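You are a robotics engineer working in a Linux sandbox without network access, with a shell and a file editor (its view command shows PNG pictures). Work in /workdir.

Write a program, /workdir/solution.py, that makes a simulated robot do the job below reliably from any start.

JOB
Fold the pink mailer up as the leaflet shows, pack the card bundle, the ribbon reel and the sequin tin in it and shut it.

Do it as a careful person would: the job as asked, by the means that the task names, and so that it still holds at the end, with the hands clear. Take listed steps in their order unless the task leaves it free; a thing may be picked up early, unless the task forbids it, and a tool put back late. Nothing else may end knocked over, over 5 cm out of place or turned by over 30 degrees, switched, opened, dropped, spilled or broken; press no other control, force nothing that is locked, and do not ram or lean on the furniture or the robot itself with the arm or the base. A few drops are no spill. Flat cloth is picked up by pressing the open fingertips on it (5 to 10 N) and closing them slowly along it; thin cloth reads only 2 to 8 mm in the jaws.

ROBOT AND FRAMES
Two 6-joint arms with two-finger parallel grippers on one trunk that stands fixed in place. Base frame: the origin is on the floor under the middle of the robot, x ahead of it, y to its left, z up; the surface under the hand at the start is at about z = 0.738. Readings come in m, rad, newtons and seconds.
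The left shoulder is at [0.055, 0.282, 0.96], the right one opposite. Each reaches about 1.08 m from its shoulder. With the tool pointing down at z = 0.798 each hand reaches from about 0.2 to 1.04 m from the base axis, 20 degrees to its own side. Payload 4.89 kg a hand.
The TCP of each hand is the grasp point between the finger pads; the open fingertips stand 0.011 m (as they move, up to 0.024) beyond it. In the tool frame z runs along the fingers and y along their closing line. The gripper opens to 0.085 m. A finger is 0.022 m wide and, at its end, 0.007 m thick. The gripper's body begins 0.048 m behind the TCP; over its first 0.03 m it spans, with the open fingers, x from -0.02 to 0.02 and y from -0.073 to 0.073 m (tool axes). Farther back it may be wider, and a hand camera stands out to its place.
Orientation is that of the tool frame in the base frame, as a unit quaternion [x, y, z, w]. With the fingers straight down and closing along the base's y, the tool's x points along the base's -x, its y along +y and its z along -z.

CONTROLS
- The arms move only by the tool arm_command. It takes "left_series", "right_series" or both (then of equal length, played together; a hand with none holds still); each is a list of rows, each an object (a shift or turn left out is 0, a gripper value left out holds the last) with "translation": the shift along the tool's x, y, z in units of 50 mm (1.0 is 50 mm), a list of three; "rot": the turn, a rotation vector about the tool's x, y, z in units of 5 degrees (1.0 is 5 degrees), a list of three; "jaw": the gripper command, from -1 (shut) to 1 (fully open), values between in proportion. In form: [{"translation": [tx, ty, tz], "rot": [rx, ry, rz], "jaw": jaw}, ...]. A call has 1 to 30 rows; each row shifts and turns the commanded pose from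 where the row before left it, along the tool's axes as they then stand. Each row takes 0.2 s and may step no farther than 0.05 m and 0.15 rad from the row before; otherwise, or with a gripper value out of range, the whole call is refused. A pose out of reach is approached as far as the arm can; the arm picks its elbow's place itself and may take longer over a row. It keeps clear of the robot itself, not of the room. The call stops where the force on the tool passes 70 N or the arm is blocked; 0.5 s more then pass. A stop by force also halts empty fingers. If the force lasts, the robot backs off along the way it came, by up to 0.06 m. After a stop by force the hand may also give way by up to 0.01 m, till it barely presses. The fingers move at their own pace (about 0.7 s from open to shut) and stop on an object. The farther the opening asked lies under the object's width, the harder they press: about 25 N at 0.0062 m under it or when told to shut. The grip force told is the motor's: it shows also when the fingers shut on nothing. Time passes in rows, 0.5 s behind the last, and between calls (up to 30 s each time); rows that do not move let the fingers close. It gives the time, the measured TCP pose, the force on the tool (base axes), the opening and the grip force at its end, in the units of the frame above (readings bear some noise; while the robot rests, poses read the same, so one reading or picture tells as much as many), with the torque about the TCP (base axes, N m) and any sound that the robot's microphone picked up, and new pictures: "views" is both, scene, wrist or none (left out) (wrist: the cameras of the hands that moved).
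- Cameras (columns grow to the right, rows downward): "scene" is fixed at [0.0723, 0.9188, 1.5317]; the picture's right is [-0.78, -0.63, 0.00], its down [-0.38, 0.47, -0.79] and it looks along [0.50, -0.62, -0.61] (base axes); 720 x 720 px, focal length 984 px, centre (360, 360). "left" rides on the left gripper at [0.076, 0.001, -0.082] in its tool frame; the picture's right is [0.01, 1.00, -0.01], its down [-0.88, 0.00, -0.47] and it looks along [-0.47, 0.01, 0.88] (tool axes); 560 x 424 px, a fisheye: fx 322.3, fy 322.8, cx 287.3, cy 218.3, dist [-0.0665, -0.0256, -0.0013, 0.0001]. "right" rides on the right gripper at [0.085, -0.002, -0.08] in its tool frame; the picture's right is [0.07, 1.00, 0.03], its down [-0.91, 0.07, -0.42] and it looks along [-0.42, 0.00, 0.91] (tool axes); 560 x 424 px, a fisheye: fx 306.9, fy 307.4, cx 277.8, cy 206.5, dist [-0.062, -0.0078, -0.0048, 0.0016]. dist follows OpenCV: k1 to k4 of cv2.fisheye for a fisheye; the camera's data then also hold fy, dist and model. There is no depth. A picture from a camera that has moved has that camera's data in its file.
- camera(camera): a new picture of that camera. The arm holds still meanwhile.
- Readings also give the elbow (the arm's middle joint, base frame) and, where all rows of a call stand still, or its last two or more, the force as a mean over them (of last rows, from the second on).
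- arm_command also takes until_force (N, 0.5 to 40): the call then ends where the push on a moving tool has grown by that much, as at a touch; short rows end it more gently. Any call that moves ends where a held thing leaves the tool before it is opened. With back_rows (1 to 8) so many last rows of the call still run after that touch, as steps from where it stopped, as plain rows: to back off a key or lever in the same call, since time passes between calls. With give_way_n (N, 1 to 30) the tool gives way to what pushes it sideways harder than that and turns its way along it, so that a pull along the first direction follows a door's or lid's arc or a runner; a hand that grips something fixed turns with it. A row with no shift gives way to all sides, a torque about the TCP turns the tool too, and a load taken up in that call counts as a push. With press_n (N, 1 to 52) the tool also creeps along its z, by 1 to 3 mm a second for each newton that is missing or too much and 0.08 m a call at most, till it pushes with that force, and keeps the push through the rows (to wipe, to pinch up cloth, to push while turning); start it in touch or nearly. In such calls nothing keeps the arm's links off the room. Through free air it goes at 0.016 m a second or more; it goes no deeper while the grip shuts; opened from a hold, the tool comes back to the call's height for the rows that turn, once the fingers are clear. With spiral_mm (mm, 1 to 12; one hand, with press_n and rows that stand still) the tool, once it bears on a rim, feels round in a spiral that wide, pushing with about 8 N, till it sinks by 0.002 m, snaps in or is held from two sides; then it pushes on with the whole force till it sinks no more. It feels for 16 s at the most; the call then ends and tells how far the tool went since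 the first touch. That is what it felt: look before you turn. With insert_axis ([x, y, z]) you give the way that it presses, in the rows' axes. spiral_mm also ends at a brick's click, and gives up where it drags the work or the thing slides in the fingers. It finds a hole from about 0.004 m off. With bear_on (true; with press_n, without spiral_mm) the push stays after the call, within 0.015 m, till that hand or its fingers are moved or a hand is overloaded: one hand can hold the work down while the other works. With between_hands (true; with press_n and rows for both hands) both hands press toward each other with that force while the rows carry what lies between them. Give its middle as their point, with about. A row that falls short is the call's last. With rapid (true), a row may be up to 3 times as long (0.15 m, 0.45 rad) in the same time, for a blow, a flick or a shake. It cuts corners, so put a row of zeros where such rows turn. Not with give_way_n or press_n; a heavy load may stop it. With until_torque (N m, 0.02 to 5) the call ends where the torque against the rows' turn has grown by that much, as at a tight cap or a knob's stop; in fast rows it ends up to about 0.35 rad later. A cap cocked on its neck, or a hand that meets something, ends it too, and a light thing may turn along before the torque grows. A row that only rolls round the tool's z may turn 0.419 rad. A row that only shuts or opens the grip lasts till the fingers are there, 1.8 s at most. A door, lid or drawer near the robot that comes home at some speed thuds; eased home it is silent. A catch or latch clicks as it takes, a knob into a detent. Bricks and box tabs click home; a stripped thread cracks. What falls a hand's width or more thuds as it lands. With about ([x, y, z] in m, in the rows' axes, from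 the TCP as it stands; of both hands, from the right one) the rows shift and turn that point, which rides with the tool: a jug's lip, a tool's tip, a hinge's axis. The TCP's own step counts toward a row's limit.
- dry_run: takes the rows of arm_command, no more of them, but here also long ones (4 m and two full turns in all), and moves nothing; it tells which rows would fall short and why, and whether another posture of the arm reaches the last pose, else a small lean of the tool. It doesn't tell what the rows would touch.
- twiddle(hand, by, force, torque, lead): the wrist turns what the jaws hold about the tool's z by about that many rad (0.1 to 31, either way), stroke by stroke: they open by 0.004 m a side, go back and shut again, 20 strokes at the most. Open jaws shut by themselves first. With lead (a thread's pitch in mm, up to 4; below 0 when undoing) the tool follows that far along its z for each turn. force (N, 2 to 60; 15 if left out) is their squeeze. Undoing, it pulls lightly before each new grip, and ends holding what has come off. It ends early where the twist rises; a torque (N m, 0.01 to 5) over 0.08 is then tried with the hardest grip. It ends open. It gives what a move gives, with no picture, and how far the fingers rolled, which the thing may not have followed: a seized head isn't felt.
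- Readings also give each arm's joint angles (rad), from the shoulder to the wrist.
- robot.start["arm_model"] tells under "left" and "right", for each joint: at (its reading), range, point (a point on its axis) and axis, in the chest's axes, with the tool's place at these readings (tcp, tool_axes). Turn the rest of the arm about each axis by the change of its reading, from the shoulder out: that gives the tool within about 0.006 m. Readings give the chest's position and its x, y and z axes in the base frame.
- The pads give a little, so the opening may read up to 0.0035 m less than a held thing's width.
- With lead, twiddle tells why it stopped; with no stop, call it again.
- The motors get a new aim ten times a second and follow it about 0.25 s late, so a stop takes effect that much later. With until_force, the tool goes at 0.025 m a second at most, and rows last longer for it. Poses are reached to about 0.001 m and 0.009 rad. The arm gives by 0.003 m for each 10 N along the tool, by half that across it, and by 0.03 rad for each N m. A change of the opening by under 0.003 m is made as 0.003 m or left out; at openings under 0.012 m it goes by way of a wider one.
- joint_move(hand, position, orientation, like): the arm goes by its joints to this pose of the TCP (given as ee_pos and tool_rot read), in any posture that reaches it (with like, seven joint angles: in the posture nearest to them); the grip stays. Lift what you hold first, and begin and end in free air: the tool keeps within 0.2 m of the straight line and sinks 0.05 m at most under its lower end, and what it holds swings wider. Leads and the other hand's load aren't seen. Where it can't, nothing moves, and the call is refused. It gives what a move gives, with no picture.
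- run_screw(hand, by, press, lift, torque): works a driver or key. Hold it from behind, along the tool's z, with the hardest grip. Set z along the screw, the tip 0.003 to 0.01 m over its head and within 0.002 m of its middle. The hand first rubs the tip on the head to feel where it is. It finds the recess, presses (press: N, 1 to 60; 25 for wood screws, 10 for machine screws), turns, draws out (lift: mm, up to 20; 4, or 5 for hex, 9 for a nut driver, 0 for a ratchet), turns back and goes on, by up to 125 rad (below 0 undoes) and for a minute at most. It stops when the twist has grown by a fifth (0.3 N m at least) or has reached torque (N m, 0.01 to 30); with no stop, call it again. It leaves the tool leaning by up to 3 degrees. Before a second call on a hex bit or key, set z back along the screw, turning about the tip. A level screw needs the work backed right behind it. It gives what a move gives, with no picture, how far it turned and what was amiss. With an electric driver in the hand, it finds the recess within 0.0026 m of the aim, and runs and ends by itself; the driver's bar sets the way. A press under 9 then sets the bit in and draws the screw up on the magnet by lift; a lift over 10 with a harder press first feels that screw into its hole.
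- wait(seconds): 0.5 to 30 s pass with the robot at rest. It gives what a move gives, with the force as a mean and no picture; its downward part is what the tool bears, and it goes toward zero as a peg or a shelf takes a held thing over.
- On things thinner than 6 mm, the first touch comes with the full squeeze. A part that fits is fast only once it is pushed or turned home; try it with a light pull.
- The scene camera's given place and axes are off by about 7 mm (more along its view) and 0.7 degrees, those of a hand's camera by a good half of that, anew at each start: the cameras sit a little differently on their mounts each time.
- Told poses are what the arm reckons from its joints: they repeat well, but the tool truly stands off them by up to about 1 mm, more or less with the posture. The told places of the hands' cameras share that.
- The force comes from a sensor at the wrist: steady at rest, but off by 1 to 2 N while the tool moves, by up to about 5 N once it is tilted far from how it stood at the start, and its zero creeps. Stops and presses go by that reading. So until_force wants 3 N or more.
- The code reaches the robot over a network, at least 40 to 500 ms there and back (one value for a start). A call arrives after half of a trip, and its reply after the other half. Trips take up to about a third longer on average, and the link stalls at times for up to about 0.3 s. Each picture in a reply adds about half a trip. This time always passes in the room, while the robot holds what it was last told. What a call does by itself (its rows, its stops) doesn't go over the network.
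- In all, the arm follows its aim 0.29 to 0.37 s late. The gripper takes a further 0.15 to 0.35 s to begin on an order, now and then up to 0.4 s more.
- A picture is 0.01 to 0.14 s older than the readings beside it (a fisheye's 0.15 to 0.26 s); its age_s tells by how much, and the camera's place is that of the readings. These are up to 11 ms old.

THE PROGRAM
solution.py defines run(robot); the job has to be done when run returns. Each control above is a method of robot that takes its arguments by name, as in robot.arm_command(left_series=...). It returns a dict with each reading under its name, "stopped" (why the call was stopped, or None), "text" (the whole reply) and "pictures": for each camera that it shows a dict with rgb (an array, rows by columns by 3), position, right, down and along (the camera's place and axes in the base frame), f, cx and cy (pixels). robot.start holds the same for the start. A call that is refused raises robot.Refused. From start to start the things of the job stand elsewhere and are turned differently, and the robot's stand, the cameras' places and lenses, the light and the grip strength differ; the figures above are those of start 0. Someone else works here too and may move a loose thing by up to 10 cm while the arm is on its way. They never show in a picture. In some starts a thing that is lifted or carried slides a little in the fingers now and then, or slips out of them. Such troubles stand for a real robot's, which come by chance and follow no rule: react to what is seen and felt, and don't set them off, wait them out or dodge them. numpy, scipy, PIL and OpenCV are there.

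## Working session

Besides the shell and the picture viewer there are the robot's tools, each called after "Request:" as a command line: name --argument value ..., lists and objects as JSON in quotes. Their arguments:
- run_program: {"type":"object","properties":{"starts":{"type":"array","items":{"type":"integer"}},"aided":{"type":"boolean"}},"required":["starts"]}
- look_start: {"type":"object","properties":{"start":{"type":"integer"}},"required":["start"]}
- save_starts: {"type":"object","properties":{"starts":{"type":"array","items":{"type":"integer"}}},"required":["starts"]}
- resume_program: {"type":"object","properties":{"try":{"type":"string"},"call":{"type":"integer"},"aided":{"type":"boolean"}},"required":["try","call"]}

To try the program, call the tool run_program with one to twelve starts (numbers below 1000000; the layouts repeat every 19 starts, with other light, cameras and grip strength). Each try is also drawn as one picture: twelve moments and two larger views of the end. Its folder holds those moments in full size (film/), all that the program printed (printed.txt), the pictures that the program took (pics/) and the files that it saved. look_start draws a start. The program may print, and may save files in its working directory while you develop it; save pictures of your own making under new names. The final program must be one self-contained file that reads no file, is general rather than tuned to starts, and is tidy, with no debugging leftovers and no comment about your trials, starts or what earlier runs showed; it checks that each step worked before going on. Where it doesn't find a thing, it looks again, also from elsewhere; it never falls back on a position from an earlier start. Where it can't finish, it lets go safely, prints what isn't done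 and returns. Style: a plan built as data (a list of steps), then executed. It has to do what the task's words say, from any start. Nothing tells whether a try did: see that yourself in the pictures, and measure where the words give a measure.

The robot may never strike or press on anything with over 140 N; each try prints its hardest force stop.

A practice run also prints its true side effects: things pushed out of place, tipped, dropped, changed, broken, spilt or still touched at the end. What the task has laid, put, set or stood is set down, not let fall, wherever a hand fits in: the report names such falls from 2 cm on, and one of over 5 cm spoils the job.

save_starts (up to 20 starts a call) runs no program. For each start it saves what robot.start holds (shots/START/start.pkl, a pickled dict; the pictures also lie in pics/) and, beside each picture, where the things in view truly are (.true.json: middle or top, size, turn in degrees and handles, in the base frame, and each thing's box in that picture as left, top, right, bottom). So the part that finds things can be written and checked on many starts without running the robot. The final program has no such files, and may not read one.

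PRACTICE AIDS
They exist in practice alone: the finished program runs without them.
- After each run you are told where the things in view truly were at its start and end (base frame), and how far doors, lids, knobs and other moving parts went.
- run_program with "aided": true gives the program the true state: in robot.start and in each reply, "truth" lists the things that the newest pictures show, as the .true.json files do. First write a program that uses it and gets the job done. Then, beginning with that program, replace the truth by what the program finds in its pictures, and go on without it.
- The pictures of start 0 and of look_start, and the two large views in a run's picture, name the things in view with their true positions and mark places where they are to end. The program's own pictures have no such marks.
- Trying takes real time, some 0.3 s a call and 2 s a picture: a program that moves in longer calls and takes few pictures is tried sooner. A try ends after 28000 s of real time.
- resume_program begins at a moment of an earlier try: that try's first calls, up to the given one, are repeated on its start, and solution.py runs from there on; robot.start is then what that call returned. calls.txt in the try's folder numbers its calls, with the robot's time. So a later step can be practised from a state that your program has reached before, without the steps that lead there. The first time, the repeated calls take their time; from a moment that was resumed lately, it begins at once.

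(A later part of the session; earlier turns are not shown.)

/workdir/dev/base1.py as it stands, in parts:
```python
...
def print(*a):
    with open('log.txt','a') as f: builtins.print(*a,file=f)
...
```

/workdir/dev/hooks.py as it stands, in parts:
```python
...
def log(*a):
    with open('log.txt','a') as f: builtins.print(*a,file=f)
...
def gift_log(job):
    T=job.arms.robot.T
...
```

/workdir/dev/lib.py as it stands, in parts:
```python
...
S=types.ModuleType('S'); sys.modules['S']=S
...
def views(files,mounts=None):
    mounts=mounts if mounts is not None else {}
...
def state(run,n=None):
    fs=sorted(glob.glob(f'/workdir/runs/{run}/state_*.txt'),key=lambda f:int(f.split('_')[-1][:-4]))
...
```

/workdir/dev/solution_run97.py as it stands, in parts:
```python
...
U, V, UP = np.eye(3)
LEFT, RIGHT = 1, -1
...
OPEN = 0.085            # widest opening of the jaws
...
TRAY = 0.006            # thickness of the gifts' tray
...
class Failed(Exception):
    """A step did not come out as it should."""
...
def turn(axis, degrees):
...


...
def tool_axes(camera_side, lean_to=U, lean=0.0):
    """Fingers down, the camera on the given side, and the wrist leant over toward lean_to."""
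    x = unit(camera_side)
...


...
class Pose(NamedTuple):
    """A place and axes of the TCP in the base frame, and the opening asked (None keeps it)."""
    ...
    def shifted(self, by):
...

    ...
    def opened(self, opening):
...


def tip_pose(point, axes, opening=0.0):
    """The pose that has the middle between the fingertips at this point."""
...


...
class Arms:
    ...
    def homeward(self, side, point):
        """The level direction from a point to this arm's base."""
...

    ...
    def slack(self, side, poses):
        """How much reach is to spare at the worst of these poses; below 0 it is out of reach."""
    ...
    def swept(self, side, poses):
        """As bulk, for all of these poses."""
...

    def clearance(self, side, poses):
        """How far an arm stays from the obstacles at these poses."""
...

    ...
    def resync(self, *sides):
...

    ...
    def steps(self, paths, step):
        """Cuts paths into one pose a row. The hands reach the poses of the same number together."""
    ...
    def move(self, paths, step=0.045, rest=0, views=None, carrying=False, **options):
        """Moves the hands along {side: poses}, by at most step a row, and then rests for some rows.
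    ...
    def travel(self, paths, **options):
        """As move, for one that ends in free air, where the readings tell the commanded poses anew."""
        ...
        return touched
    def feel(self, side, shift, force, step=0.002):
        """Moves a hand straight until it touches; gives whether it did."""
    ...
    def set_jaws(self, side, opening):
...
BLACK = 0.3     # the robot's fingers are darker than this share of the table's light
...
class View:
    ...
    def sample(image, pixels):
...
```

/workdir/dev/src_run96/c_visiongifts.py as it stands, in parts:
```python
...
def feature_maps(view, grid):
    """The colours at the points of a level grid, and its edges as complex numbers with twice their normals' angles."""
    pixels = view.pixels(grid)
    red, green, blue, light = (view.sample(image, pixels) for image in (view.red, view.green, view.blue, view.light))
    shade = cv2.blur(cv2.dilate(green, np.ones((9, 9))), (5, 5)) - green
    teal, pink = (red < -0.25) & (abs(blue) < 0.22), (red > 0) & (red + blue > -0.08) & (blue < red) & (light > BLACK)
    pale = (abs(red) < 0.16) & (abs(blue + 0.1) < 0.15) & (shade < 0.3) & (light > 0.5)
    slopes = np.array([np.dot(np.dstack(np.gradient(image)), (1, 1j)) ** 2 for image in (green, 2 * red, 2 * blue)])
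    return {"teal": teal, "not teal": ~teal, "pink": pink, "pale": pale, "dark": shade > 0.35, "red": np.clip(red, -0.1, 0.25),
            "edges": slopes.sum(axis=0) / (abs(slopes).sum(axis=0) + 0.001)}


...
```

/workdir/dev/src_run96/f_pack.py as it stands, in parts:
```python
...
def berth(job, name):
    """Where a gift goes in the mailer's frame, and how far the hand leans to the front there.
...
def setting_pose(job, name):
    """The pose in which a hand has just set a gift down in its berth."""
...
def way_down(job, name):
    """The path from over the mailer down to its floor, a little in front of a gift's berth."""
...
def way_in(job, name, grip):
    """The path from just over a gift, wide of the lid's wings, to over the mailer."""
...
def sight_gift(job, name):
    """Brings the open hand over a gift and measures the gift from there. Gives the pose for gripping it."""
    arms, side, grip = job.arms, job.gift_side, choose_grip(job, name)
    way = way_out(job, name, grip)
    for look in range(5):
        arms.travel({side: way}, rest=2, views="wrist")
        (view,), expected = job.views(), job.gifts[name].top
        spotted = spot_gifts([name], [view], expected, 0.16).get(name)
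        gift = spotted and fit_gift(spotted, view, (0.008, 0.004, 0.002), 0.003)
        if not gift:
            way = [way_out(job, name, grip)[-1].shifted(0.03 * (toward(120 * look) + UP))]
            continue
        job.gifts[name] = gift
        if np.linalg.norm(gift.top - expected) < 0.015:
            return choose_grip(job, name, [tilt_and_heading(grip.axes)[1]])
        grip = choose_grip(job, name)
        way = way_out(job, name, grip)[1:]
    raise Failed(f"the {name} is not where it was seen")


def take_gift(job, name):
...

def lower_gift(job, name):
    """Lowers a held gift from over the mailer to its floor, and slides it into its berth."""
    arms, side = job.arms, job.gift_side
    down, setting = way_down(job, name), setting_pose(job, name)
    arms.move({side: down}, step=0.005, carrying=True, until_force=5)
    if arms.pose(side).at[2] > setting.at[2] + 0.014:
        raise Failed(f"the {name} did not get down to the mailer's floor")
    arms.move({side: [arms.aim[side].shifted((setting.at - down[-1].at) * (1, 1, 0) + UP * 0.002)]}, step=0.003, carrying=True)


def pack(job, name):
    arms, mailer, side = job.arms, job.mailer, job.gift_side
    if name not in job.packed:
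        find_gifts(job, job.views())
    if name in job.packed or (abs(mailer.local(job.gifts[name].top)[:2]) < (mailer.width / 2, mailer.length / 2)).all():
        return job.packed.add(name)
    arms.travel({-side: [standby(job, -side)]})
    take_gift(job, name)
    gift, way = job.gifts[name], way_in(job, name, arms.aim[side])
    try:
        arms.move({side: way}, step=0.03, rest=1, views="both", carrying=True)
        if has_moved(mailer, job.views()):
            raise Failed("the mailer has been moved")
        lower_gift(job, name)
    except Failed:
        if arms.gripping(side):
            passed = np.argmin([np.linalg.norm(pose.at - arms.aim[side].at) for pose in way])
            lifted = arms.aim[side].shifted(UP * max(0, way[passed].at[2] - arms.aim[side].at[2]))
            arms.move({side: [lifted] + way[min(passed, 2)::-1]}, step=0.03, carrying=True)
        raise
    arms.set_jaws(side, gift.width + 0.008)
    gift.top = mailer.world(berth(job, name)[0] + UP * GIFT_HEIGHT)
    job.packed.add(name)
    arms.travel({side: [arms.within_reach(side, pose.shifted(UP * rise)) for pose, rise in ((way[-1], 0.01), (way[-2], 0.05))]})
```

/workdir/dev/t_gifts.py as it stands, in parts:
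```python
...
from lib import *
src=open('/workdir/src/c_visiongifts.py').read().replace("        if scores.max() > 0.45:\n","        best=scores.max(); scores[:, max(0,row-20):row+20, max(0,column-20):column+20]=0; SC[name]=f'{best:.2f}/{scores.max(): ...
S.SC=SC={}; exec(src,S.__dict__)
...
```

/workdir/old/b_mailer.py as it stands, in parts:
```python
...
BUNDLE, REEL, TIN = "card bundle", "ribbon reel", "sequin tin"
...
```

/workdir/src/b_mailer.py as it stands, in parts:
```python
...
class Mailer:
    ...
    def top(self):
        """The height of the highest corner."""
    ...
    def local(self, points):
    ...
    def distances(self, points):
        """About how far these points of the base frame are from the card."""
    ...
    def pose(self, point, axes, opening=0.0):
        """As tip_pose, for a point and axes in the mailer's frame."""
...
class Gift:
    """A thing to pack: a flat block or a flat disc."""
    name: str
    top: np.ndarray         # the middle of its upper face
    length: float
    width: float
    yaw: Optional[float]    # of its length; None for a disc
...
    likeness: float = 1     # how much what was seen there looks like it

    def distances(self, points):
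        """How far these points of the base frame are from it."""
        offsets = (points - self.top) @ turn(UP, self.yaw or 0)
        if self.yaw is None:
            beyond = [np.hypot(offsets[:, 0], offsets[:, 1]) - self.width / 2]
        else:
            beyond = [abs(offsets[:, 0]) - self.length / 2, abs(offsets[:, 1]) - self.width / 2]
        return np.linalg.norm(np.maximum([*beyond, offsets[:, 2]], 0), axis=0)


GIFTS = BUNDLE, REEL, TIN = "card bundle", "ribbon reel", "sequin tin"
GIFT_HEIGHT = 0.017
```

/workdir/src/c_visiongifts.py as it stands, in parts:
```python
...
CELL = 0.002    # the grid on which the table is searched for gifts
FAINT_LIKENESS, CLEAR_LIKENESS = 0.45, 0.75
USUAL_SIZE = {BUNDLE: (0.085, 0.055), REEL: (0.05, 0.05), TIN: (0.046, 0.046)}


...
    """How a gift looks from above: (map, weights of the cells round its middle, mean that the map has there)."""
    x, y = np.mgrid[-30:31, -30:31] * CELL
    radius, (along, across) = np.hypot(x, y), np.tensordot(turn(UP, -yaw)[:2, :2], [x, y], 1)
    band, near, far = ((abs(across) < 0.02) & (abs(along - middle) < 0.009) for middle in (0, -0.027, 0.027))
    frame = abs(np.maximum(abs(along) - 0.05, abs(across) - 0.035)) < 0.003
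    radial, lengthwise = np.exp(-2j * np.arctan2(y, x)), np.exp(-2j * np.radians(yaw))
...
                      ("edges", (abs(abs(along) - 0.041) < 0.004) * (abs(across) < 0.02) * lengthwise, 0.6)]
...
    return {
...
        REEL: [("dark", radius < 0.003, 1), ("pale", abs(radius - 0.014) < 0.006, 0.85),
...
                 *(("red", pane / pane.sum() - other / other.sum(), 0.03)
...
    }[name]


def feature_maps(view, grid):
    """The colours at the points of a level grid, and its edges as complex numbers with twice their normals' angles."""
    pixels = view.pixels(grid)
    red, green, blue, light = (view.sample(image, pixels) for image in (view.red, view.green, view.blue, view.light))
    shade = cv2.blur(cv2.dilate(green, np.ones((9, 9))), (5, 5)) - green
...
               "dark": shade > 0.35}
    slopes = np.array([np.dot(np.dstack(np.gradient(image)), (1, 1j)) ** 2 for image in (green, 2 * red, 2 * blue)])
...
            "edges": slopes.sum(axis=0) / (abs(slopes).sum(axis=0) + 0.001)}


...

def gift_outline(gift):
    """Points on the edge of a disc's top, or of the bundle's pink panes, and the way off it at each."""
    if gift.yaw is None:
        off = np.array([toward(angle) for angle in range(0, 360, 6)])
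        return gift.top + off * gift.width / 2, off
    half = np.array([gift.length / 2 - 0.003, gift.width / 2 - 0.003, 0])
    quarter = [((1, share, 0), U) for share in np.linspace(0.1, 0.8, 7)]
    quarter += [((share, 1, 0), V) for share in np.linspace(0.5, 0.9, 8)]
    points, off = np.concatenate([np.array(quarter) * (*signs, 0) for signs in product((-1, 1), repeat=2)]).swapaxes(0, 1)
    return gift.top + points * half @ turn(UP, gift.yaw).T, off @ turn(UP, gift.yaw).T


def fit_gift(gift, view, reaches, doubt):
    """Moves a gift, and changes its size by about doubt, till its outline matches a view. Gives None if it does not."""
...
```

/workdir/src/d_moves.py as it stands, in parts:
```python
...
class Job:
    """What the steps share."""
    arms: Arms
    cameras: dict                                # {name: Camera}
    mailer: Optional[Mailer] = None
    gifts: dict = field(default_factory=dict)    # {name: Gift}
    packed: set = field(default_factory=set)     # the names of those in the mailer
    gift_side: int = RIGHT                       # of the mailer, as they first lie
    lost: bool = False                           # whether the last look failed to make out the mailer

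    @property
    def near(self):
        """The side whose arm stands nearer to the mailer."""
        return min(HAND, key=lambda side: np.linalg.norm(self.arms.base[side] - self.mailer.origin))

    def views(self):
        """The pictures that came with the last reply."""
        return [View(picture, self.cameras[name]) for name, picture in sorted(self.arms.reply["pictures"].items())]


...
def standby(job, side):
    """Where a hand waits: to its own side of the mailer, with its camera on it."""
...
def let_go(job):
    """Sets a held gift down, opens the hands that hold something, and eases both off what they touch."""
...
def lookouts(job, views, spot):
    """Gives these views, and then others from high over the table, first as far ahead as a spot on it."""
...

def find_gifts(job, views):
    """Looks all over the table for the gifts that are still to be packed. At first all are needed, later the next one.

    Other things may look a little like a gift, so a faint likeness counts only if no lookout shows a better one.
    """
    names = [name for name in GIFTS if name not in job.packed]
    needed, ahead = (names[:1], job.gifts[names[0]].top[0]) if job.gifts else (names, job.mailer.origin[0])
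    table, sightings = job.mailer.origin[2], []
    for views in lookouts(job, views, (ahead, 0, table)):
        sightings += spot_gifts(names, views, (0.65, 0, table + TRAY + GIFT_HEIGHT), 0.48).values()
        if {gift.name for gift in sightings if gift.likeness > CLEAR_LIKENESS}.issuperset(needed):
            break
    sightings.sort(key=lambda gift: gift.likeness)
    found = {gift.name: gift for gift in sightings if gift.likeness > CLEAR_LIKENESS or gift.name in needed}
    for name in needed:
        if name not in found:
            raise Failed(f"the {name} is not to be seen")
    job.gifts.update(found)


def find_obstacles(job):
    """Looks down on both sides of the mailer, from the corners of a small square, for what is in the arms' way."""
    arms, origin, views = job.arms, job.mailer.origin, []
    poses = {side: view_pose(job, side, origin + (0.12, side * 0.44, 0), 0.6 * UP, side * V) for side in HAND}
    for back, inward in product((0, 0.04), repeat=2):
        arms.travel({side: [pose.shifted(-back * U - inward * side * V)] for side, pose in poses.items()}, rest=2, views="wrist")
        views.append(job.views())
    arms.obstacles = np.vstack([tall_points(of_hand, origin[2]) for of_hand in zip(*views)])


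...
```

View /tmp/a.png

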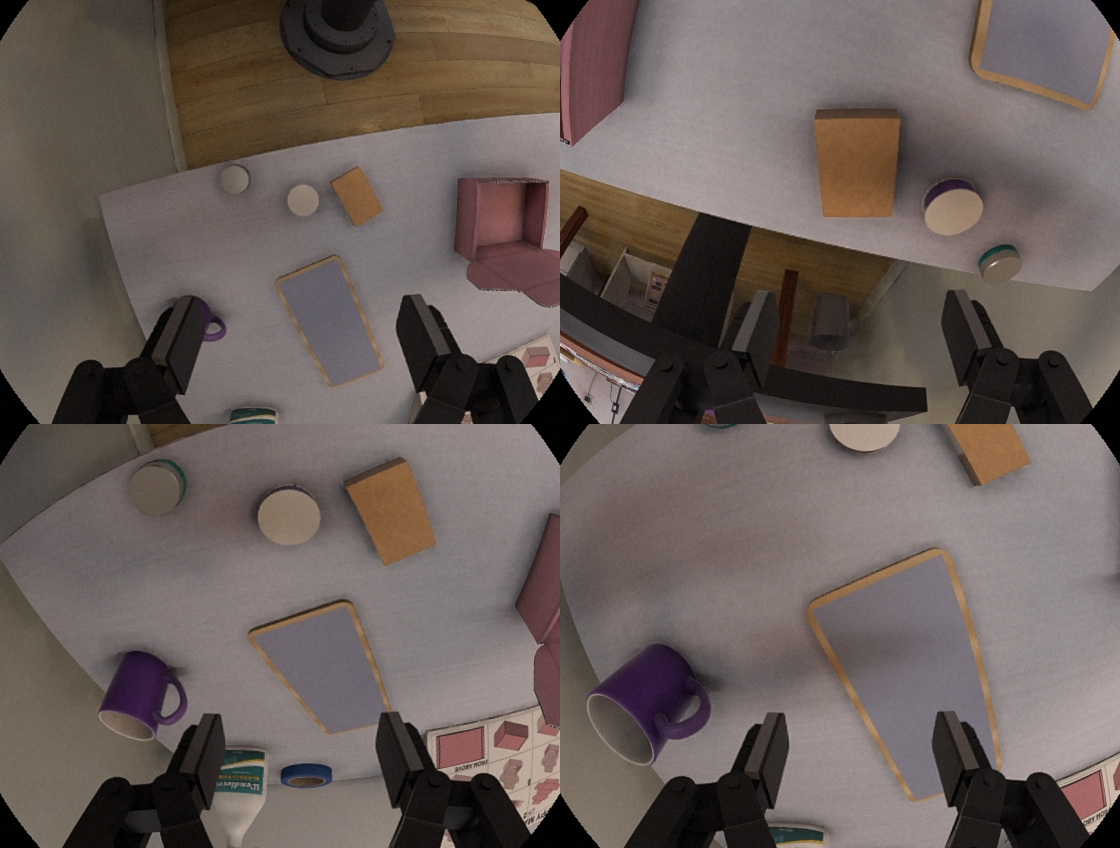

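```bash
cd /workdir
python3 - <<'E'
p='src/c_visiongifts.py'; s=open(p).read()
a=s.index('def features'); b=s.index('def gift_outline')
s=s[:a]+'''def features(name, yaw, upturned):
    """How a gift looks from above: (map, weights of the cells round its middle, mean that the map has there)."""
    x, y = np.mgrid[-30:31, -30:31] * CELL
    radius, (along, across) = np.hypot(x, y), np.tensordot(turn(UP, -yaw)[:2, :2], [x, y], 1)
    band, near, far = ((abs(across) < 0.02) & (abs(along - middle) < 0.009) for middle in (0, -0.027, 0.027))
    frame = abs(np.maximum(abs(along) - 0.05, abs(across) - 0.035)) < 0.003
    radial, lengthwise = np.exp(-2j * np.arctan2(y, x)), np.exp(-2j * np.radians(yaw))
    round_edge = ("edges", (abs(radius - USUAL_SIZE[name][1] / 2) < 0.002) * radial, 0.7)
    straight_edges = [("edges", (abs(abs(across) - 0.027) < 0.002) * (abs(along) < 0.036) * -lengthwise, 0.7),
                      ("edges", (abs(abs(along) - 0.041) < 0.004) * (abs(across) < 0.02) * lengthwise, 0.6)]
    if upturned and name == BUNDLE:
        return [("brown", near | band | far, 0.95), ("not brown", frame, 0.7), *straight_edges]
    if upturned:
        return [("grey", radius < 0.018, 0.95), ("not dark", radius < 0.004, 1), round_edge]
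    return {
        TIN: [("teal", radius < 0.02, 0.7), ("not teal", abs(radius - 0.033) < 0.004, 0.8), round_edge],
        REEL: [("dark", radius < 0.003, 1), ("pale", abs(radius - 0.014) < 0.006, 0.85),
               ("edges", (abs(radius - 0.005) < 0.0015) * radial, 0.8), round_edge],
        BUNDLE: [("pink", near | far, 0.9), ("pale", band, 0.85), *straight_edges,
                 *(("red", pane / pane.sum() - other / other.sum(), 0.03)
                   for pane, other in ((near, band), (far, band), (near | far, frame)))],
    }[name]


def feature_maps(view, grid):
    """The colours at the points of a level grid, and its edges as complex numbers with twice their normals' angles."""
    pixels = view.pixels(grid)
    red, green, blue, light = (view.sample(image, pixels) for image in (view.red, view.green, view.blue, view.light))
    shade = cv2.blur(cv2.dilate(green, np.ones((9, 9))), (5, 5)) - green
    colours = {"teal": (red < -0.25) & (abs(blue) < 0.22),
               "pink": (red > 0) & (red + blue > -0.08) & (blue < red) & (light > BLACK),
               "pale": (abs(red) < 0.16) & (abs(blue + 0.1) < 0.15) & (shade < 0.3) & (light > 0.5),
               "grey": (abs(red) < 0.2) & (abs(blue + 0.1) < 0.22) & (light > 0.3),
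               "brown": (red > 0.08) & (blue < -0.25),
               "dark": shade > 0.35}
    slopes = np.array([np.dot(np.dstack(np.gradient(image)), (1, 1j)) ** 2 for image in (green, 2 * red, 2 * blue)])
    return {**colours, **{"not " + colour: ~cells for colour, cells in colours.items()}, "red": np.clip(red, -0.1, 0.25),
            "edges": slopes.sum(axis=0) / (abs(slopes).sum(axis=0) + 0.001)}


def likeness(maps, looks):
    """How much each cell, or one next to it, is like the middle of a thing with these features, from 0 to about 1."""
    shares = [signal.fftconvolve(maps[kind], weights[::-1, ::-1] / abs(weights).sum(), "same").real / mean
              for kind, weights, mean in looks]
    return cv2.blur(cv2.dilate(np.prod(np.interp(shares, (0.3, 1, 1.5), (0, 1, 1.05)), axis=0), np.ones((3, 3))), (3, 3))


def spot_gifts(names, views, middle, reach, upturned=False):
    """Those of the named gifts that the views show with their tops level with a point and within reach of it."""
    grid = middle + np.dstack(np.mgrid[-reach:reach:CELL, -reach:reach:CELL, :1])
    maps, gifts = [feature_maps(view, grid) for view in views], {}
    for name in names:
        yaws = range(0, 180, 15) if name == BUNDLE else [None]
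        looks = [features(name, yaw or 0, upturned) for yaw in yaws]
        each = np.array([[likeness(seen, turned) for turned in looks] for seen in maps], np.float32)
        scores = each.max(axis=0) + 0.1 * each.sum(axis=0)
        turned, row, column = np.unravel_index(scores.argmax(), scores.shape)
        if scores.max() > FAINT_LIKENESS:
            gifts[name] = Gift(name, grid[row, column], *USUAL_SIZE[name], yaws[turned], upturned, scores.max())
    return gifts


'''+s[b:]
open(p,'w').write(s)
p='src/b_mailer.py'; s=open(p).read()
s=s.replace("    likeness: float = 1 ","    upturned: bool = False\n    likeness: float = 1 ")
open(p,'w').write(s)
E
cat > dev/up.py <<'E'
import sys; sys.path.insert(0,'/workdir/dev')
from lib import *
def peaks(d,ids,name,table,cams=('left','right'),k=4):
    z=table+S.GIFT_HEIGHT+.003
    grid=np.array((0.65,0,z))+np.dstack(np.mgrid[-.48:.48:S.CELL,-.48:.48:S.CELL,:1])
    vs,_=views([f for i in ids for c in cams for f in glob.glob(f'/workdir/runs/{d}/pics/{i:03d}_{c}.png')],CAMS.get(d[-3:]) and dict(CAMS[d[-3:]]))
    maps=[S.feature_maps(v,grid) for v in vs]
    yaws=range(0,180,15) if name==S.BUNDLE else [0]
    each=np.array([[S.likeness(m,S.features(name,y,True)) for y in yaws] for m in maps],np.float32)
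    sc=(each.max(0)+.1*each.sum(0)).max(0); each=each.max(1)
    for _ in range(k):
        r,c=np.unravel_index(sc.argmax(),sc.shape); print(d,name,grid[r,c][:2].round(3),round(float(sc[r,c]),2),each[:,r,c].round(1))
        sc[np.linalg.norm(grid-grid[r,c],axis=2)<.04]=0
CAMS={'248':state('092_start248',147)['cameras']}
if __name__=='__main__':
    for n in S.GIFTS: peaks('099_start248',range(239,244),n,.731)
    CAMS={}
    peaks('097_start248',range(197,202),S.TIN,.731)
    for i in (203,204,205,206): peaks('097_start248',[i],S.TIN,.731,k=2)
E
python3 dev/up.py
```

```text
099_start248 card bundle [ 0.61  -0.102] 2.04 [0.8 0.  1.1 1.1 0.6 1.1 1.1 1.1 1.1 1. ]
099_start248 card bundle [ 0.526 -0.346] 0.3 [0.  0.  0.  0.  0.  0.  0.  0.3 0.  0. ]
099_start248 card bundle [0.444 0.216] 0.24 [0.2 0.  0.  0.  0.  0.  0.  0.  0.  0. ]
099_start248 card bundle [ 0.48  -0.026] 0.23 [0.  0.  0.  0.  0.  0.  0.  0.  0.2 0. ]
099_start248 ribbon reel [ 0.616 -0.186] 1.82 [0.7 0.  1.  1.  0.9 0.8 1.  1.  0.9 0.9]
099_start248 ribbon reel [ 0.578 -0.286] 1.52 [0.1 0.  0.8 0.6 0.9 0.9 0.4 0.7 0.5 0.7]
099_start248 ribbon reel [ 0.726 -0.106] 0.71 [0.6 0.  0.  0.  0.  0.  0.  0.  0.  0. ]
099_start248 ribbon reel [ 0.816 -0.046] 0.49 [ 0.   0.  -0.   0.  -0.   0.   0.   0.   0.4  0. ]
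099_start248 sequin tin [ 0.614 -0.186] 1.91 [0.7 0.  1.  1.  1.  1.  1.  1.  1.  1. ]
099_start248 sequin tin [ 0.58  -0.284] 1.65 [0.3 0.  1.  0.7 1.  0.7 0.6 0.7 0.8 0.7]
099_start248 sequin tin [ 0.892 -0.408] 0.63 [-0.   0.   0.  -0.   0.   0.6  0.   0.   0.   0.1]
099_start248 sequin tin [ 0.726 -0.104] 0.63 [ 0.6  0.   0.   0.  -0.   0.   0.   0.   0.   0. ]
097_start248 sequin tin [ 0.734 -0.056] 1.87 [0.  0.9 1.  1.  1.  1.  1.  1.  0.8 0.9]
097_start248 sequin tin [0.672 0.216] 1.27 [0.3 0.5 0.4 0.6 0.5 0.7 0.  0.8 0.3 0.7]
097_start248 sequin tin [0.656 0.142] 1.03 [0.1 0.1 0.1 0.6 0.2 0.3 0.  0.7 0.3 0.6]
097_start248 sequin tin [ 0.826 -0.398] 0.73 [0.  0.  0.  0.  0.  0.  0.  0.  0.  0.7]
097_start248 sequin tin [ 0.734 -0.06 ] 1.12 [1.]
097_start248 sequin tin [ 0.734 -0.148] 0.31 [0.3]
097_start248 sequin tin [ 0.734 -0.06 ] 1.12 [1.]
097_start248 sequin tin [1.01  0.216] 0.31 [0.3]
097_start248 sequin tin [ 0.732 -0.06 ] 1.11 [1.]
097_start248 sequin tin [1.008 0.216] 0.33 [0.3]
097_start248 sequin tin [ 0.734 -0.062] 1.12 [1.]
097_start248 sequin tin [ 0.95 -0.12] 0.43 [0.4]
```

```bash
cd /workdir && python3 - <<'E'
p='src/c_visiongifts.py'; s=open(p).read()
s=s.replace('("not dark", radius < 0.004, 1)','("even", radius < 0.007, 1)')
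s=s.replace('''               "dark": shade > 0.35}''','''               "dark": shade > 0.35,
               "even": shade < 0.14}''')
s=s.replace("FAINT_LIKENESS, CLEAR_LIKENESS = 0.45, 0.75\n","FAINT_LIKENESS, CLEAR_LIKENESS, AGREED_LIKENESS = 0.45, 0.75, 1.2    # the last takes several views\n")
open(p,'w').write(s)
p='src/d_moves.py'; s=open(p).read()
a=s.index('def find_gifts'); b=s.index('def find_obstacles')
s=s[:a]+'''def find_gifts(job, views):
    """Looks all over the table for the gifts that are still to be packed. At first all are needed, later the next one.

    Other things may look a little like a gift, so a faint likeness counts only if no lookout shows a better one,
    face up or upturned.
    """
    names = [name for name in GIFTS if name not in job.packed]
    needed, ahead = (names[:1], job.gifts[names[0]].top[0]) if job.gifts else (names, job.mailer.origin[0])
    table, sightings, from_hands = job.mailer.origin[2], [], []
    area = (0.65, 0, table + TRAY + GIFT_HEIGHT), 0.48
    for views in lookouts(job, views, (ahead, 0, table)):
        sightings += spot_gifts(names, views, *area).values()
        from_hands += views[:2]
        unclear = set(needed) - {gift.name for gift in sightings if gift.likeness > CLEAR_LIKENESS}
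        if not unclear:
            break
    else:
        sightings += [gift for gift in spot_gifts(unclear, from_hands, *area, True).values() if gift.likeness > AGREED_LIKENESS]
    sightings.sort(key=lambda gift: gift.likeness)
    found = {gift.name: gift for gift in sightings if gift.likeness > CLEAR_LIKENESS or gift.name in needed}
    for name in needed:
        if name not in found:
            raise Failed(f"the {name} is not to be seen")
    job.gifts.update(found)


'''+s[b:]
open(p,'w').write(s)
p='src/f_pack.py'; s=open(p).read()
old='''        spotted = spot_gifts([name], [view], expected, 0.16).get(name)
        gift = spotted and fit_gift(spotted, view, (0.008, 0.004, 0.002), 0.003)
'''
new='''        gift = spot_gifts([name], [view], expected, 0.16, job.gifts[name].upturned).get(name)
        if gift and not gift.upturned:
            gift = fit_gift(gift, view, (0.008, 0.004, 0.002), 0.003)
'''
assert old in s; s=s.replace(old,new); open(p,'w').write(s)
E
python3 dev/up.py; grep -n "GIFT_HEIGHT =" src/*.py
```

```text
099_start248 card bundle [ 0.61  -0.102] 2.04 [0.8 0.  1.1 1.1 0.6 1.1 1.1 1.1 1.1 1. ]
099_start248 card bundle [ 0.526 -0.346] 0.3 [0.  0.  0.  0.  0.  0.  0.  0.3 0.  0. ]
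099_start248 card bundle [0.444 0.216] 0.24 [0.2 0.  0.  0.  0.  0.  0.  0.  0.  0. ]
099_start248 card bundle [ 0.48  -0.026] 0.23 [0.  0.  0.  0.  0.  0.  0.  0.  0.2 0. ]
099_start248 ribbon reel [ 0.616 -0.186] 1.82 [0.7 0.  1.  1.  0.9 0.8 1.  1.  0.9 0.9]
099_start248 ribbon reel [ 0.578 -0.286] 1.5 [0.1 0.  0.7 0.6 0.9 0.9 0.4 0.7 0.5 0.7]
099_start248 ribbon reel [ 0.726 -0.106] 0.71 [ 0.6  0.   0.   0.   0.  -0.   0.   0.   0.   0. ]
099_start248 ribbon reel [ 0.816 -0.046] 0.49 [ 0.  -0.  -0.   0.  -0.   0.   0.   0.   0.4  0. ]
099_start248 sequin tin [ 0.614 -0.186] 1.91 [0.7 0.  1.  1.  1.  1.  1.  1.  1.  1. ]
099_start248 sequin tin [ 0.582 -0.288] 1.63 [0.1 0.  0.6 1.  0.9 1.  0.5 0.9 0.4 1. ]
099_start248 sequin tin [ 0.726 -0.104] 0.63 [ 0.6  0.   0.   0.   0.   0.   0.   0.   0.  -0. ]
099_start248 sequin tin [ 0.816 -0.042] 0.56 [-0.  -0.   0.   0.   0.  -0.   0.   0.   0.5  0. ]
097_start248 sequin tin [ 0.734 -0.058] 1.82 [-0.   0.8  1.   1.   1.   1.   1.   1.   0.2  1. ]
097_start248 sequin tin [0.672 0.21 ] 0.85 [0.3 0.6 0.2 0.3 0.2 0.2 0.  0.3 0.3 0.2]
097_start248 sequin tin [0.658 0.142] 0.72 [0.  0.1 0.1 0.5 0.  0.2 0.  0.5 0.2 0.4]
097_start248 sequin tin [ 0.718 -0.106] 0.62 [ 0.6  0.   0.   0.   0.   0.   0.   0.  -0.   0. ]
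097_start248 sequin tin [ 0.734 -0.06 ] 1.12 [1.]
097_start248 sequin tin [ 0.734 -0.148] 0.31 [0.3]
097_start248 sequin tin [ 0.734 -0.06 ] 1.12 [1.]
097_start248 sequin tin [1.01  0.216] 0.31 [0.3]
097_start248 sequin tin [ 0.732 -0.06 ] 1.11 [1.]
097_start248 sequin tin [1.008 0.216] 0.33 [0.3]
097_start248 sequin tin [ 0.734 -0.062] 1.12 [1.]
097_start248 sequin tin [ 0.95 -0.12] 0.43 [0.4]
src/b_mailer.py:180:GIFT_HEIGHT = 0.017
```

```bash
cd /workdir && python3 - <<'E'
p='src/d_moves.py'; s=open(p).read()
old="    gift_side: int = RIGHT "
s=s.replace(old,"    jumbled: bool = False                        # whether one has fallen in, and so may lie in another's berth\n"+old)
open(p,'w').write(s)
p='src/f_pack.py'; s=open(p).read()
old=s[s.index('def lower_gift'):s.index("    arms.travel({-side: [standby(job, -side)]})")]
new='''def lower_gift(job, name):
    """Lowers a held gift to the mailer's floor and slides it into its berth, or lays it on one that has fallen there."""
    arms, side = job.arms, job.gift_side
    down, setting = way_down(job, name), setting_pose(job, name)
    arms.move({side: down}, step=0.005, carrying=True, until_force=5)
    if arms.pose(side).at[2] > setting.at[2] + (0.04 if job.jumbled else 0.014):
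        raise Failed(f"the {name} did not get down to the mailer's floor")
    slide = np.zeros(3) if job.jumbled else (setting.at - down[-1].at) * (1, 1, 0)
    arms.move({side: [arms.aim[side].shifted(slide + UP * 0.002)]}, step=0.003, carrying=True)


def pack(job, name):
    arms, mailer, side = job.arms, job.mailer, job.gift_side
    if name in job.packed:
        return
    find_gifts(job, job.views())
    if (abs(mailer.local(job.gifts[name].top)[:2]) < (mailer.width / 2, mailer.length / 2)).all():
        print(f"The {name} has fallen into the mailer and is left as it lies.")
        job.packed.add(name)
        job.jumbled = True
        return
'''
s=s.replace(old,new); open(p,'w').write(s)
E
cat > dev/extra.py <<'E'

_rng=np.random.default_rng()
def flip(job,name):
    arms,side,m=job.arms,job.gift_side,job.mailer
    find_gifts(job,job.views()); z=m.origin[2]
    others=[g for k,g in job.gifts.items() if k!=name and k not in job.packed]
    def worth(p):
        home=arms.homeward(side,p); ps=[tip_pose(p,tool_axes(home,-home,58),0.075),Pose(p+UP*0.085,tool_axes(home,home,62),OPEN)]
        balls,radii=arms.swept(side,ps)
        return min(arms.slack(side,ps),arms.clearance(side,ps),(m.distances(balls)-radii).min()-0.02,*[np.linalg.norm(g.top-p)-0.11 for g in others],0.02)-0.02*abs(p[0]-m.origin[0]-0.02)-0.005*abs(p[1]+0.15)
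    spot=max((np.array([x,y,z+0.008]) for x in np.arange(m.origin[0]-0.01,0.7,0.03) for y in np.arange(-0.36,0.0,0.03)),key=worth)
    if worth(spot)<0: return log('NOFLIP',name)
    take_gift(job,name)
    home=arms.homeward(side,spot)
    put=tip_pose(spot+UP*0.03,tool_axes(home,home,berth(job,name)[1]),0.05)
    arms.move({side:[arms.aim[side].shifted(UP*0.1),put.opened(None).shifted(UP*0.08),put.opened(None)]},carrying=True)
    arms.feel(side,-UP*0.05,5,step=0.005); arms.set_jaws(side,0.075); arms.resync(side)
    g=tip_pose(spot+UP*0.009+home*0.008,tool_axes(home,-home,58),0.05)
    arms.travel({side:[arms.aim[side].shifted(UP*0.02),g.shifted(UP*0.02).opened(None),g.opened(None)]})
    arms.set_jaws(side,0)
    over=Pose(spot+UP*0.085,tool_axes(home,home,62))
    arms.move({side:[arms.aim[side].shifted(UP*0.08),over]},carrying=True)
    arms.feel(side,-UP*0.03,5,step=0.005)
    arms.set_jaws(side,OPEN)
    arms.travel({side:[over.shifted(UP*0.05),Pose(spot+UP*0.15,tool_axes(home))]})
    log('FLIP',name,spot.round(3))
def spill(job,name):
    arms,side,m=job.arms,job.gift_side,job.mailer
    find_gifts(job,job.views()); take_gift(job,name)
    way=way_in(job,name,arms.aim[side]); st=arms.steps({side:way},0.01)[side]
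    inside=[p for p in st[-20:] if side*m.local(p.at)[1]<0.055]; p=inside[_rng.integers(len(inside))]
    arms.move({side:way[:3]+[p]},step=0.03,carrying=True); arms.set_jaws(side,OPEN)
    arms.travel({side:[p.shifted(UP*0.01)]},rest=2,views='both')
    log('SPILL',name,(m.local(p.at)*1000).round(),gift_log(job))
def mishap(job,name):
    with suppress(Failed):
        return (spill if name!=TIN and not job.jumbled and _rng.random()<(0.3 if name==BUNDLE else 0.5) else flip)(job,name)
    log('MISHAP FAILED'); let_go(job)
_spot=spot_gifts
def spot_gifts(names,views,*a):
    r=_spot(names,views,*a); log('  spot',len(views),*[f"{k[:4]}{'^' if g.upturned else ''} {g.likeness:.2f} {g.top[:2].round(3)}" for k,g in r.items()]); return r
E
python3 dev/build.py '*P(0,12),(mishap,BUNDLE),*P(12,13),(mishap,REEL),*P(13,14),(mishap,TIN),*P(14)'; awk 'length>130' src/*.py
```

```text
(no output)
```

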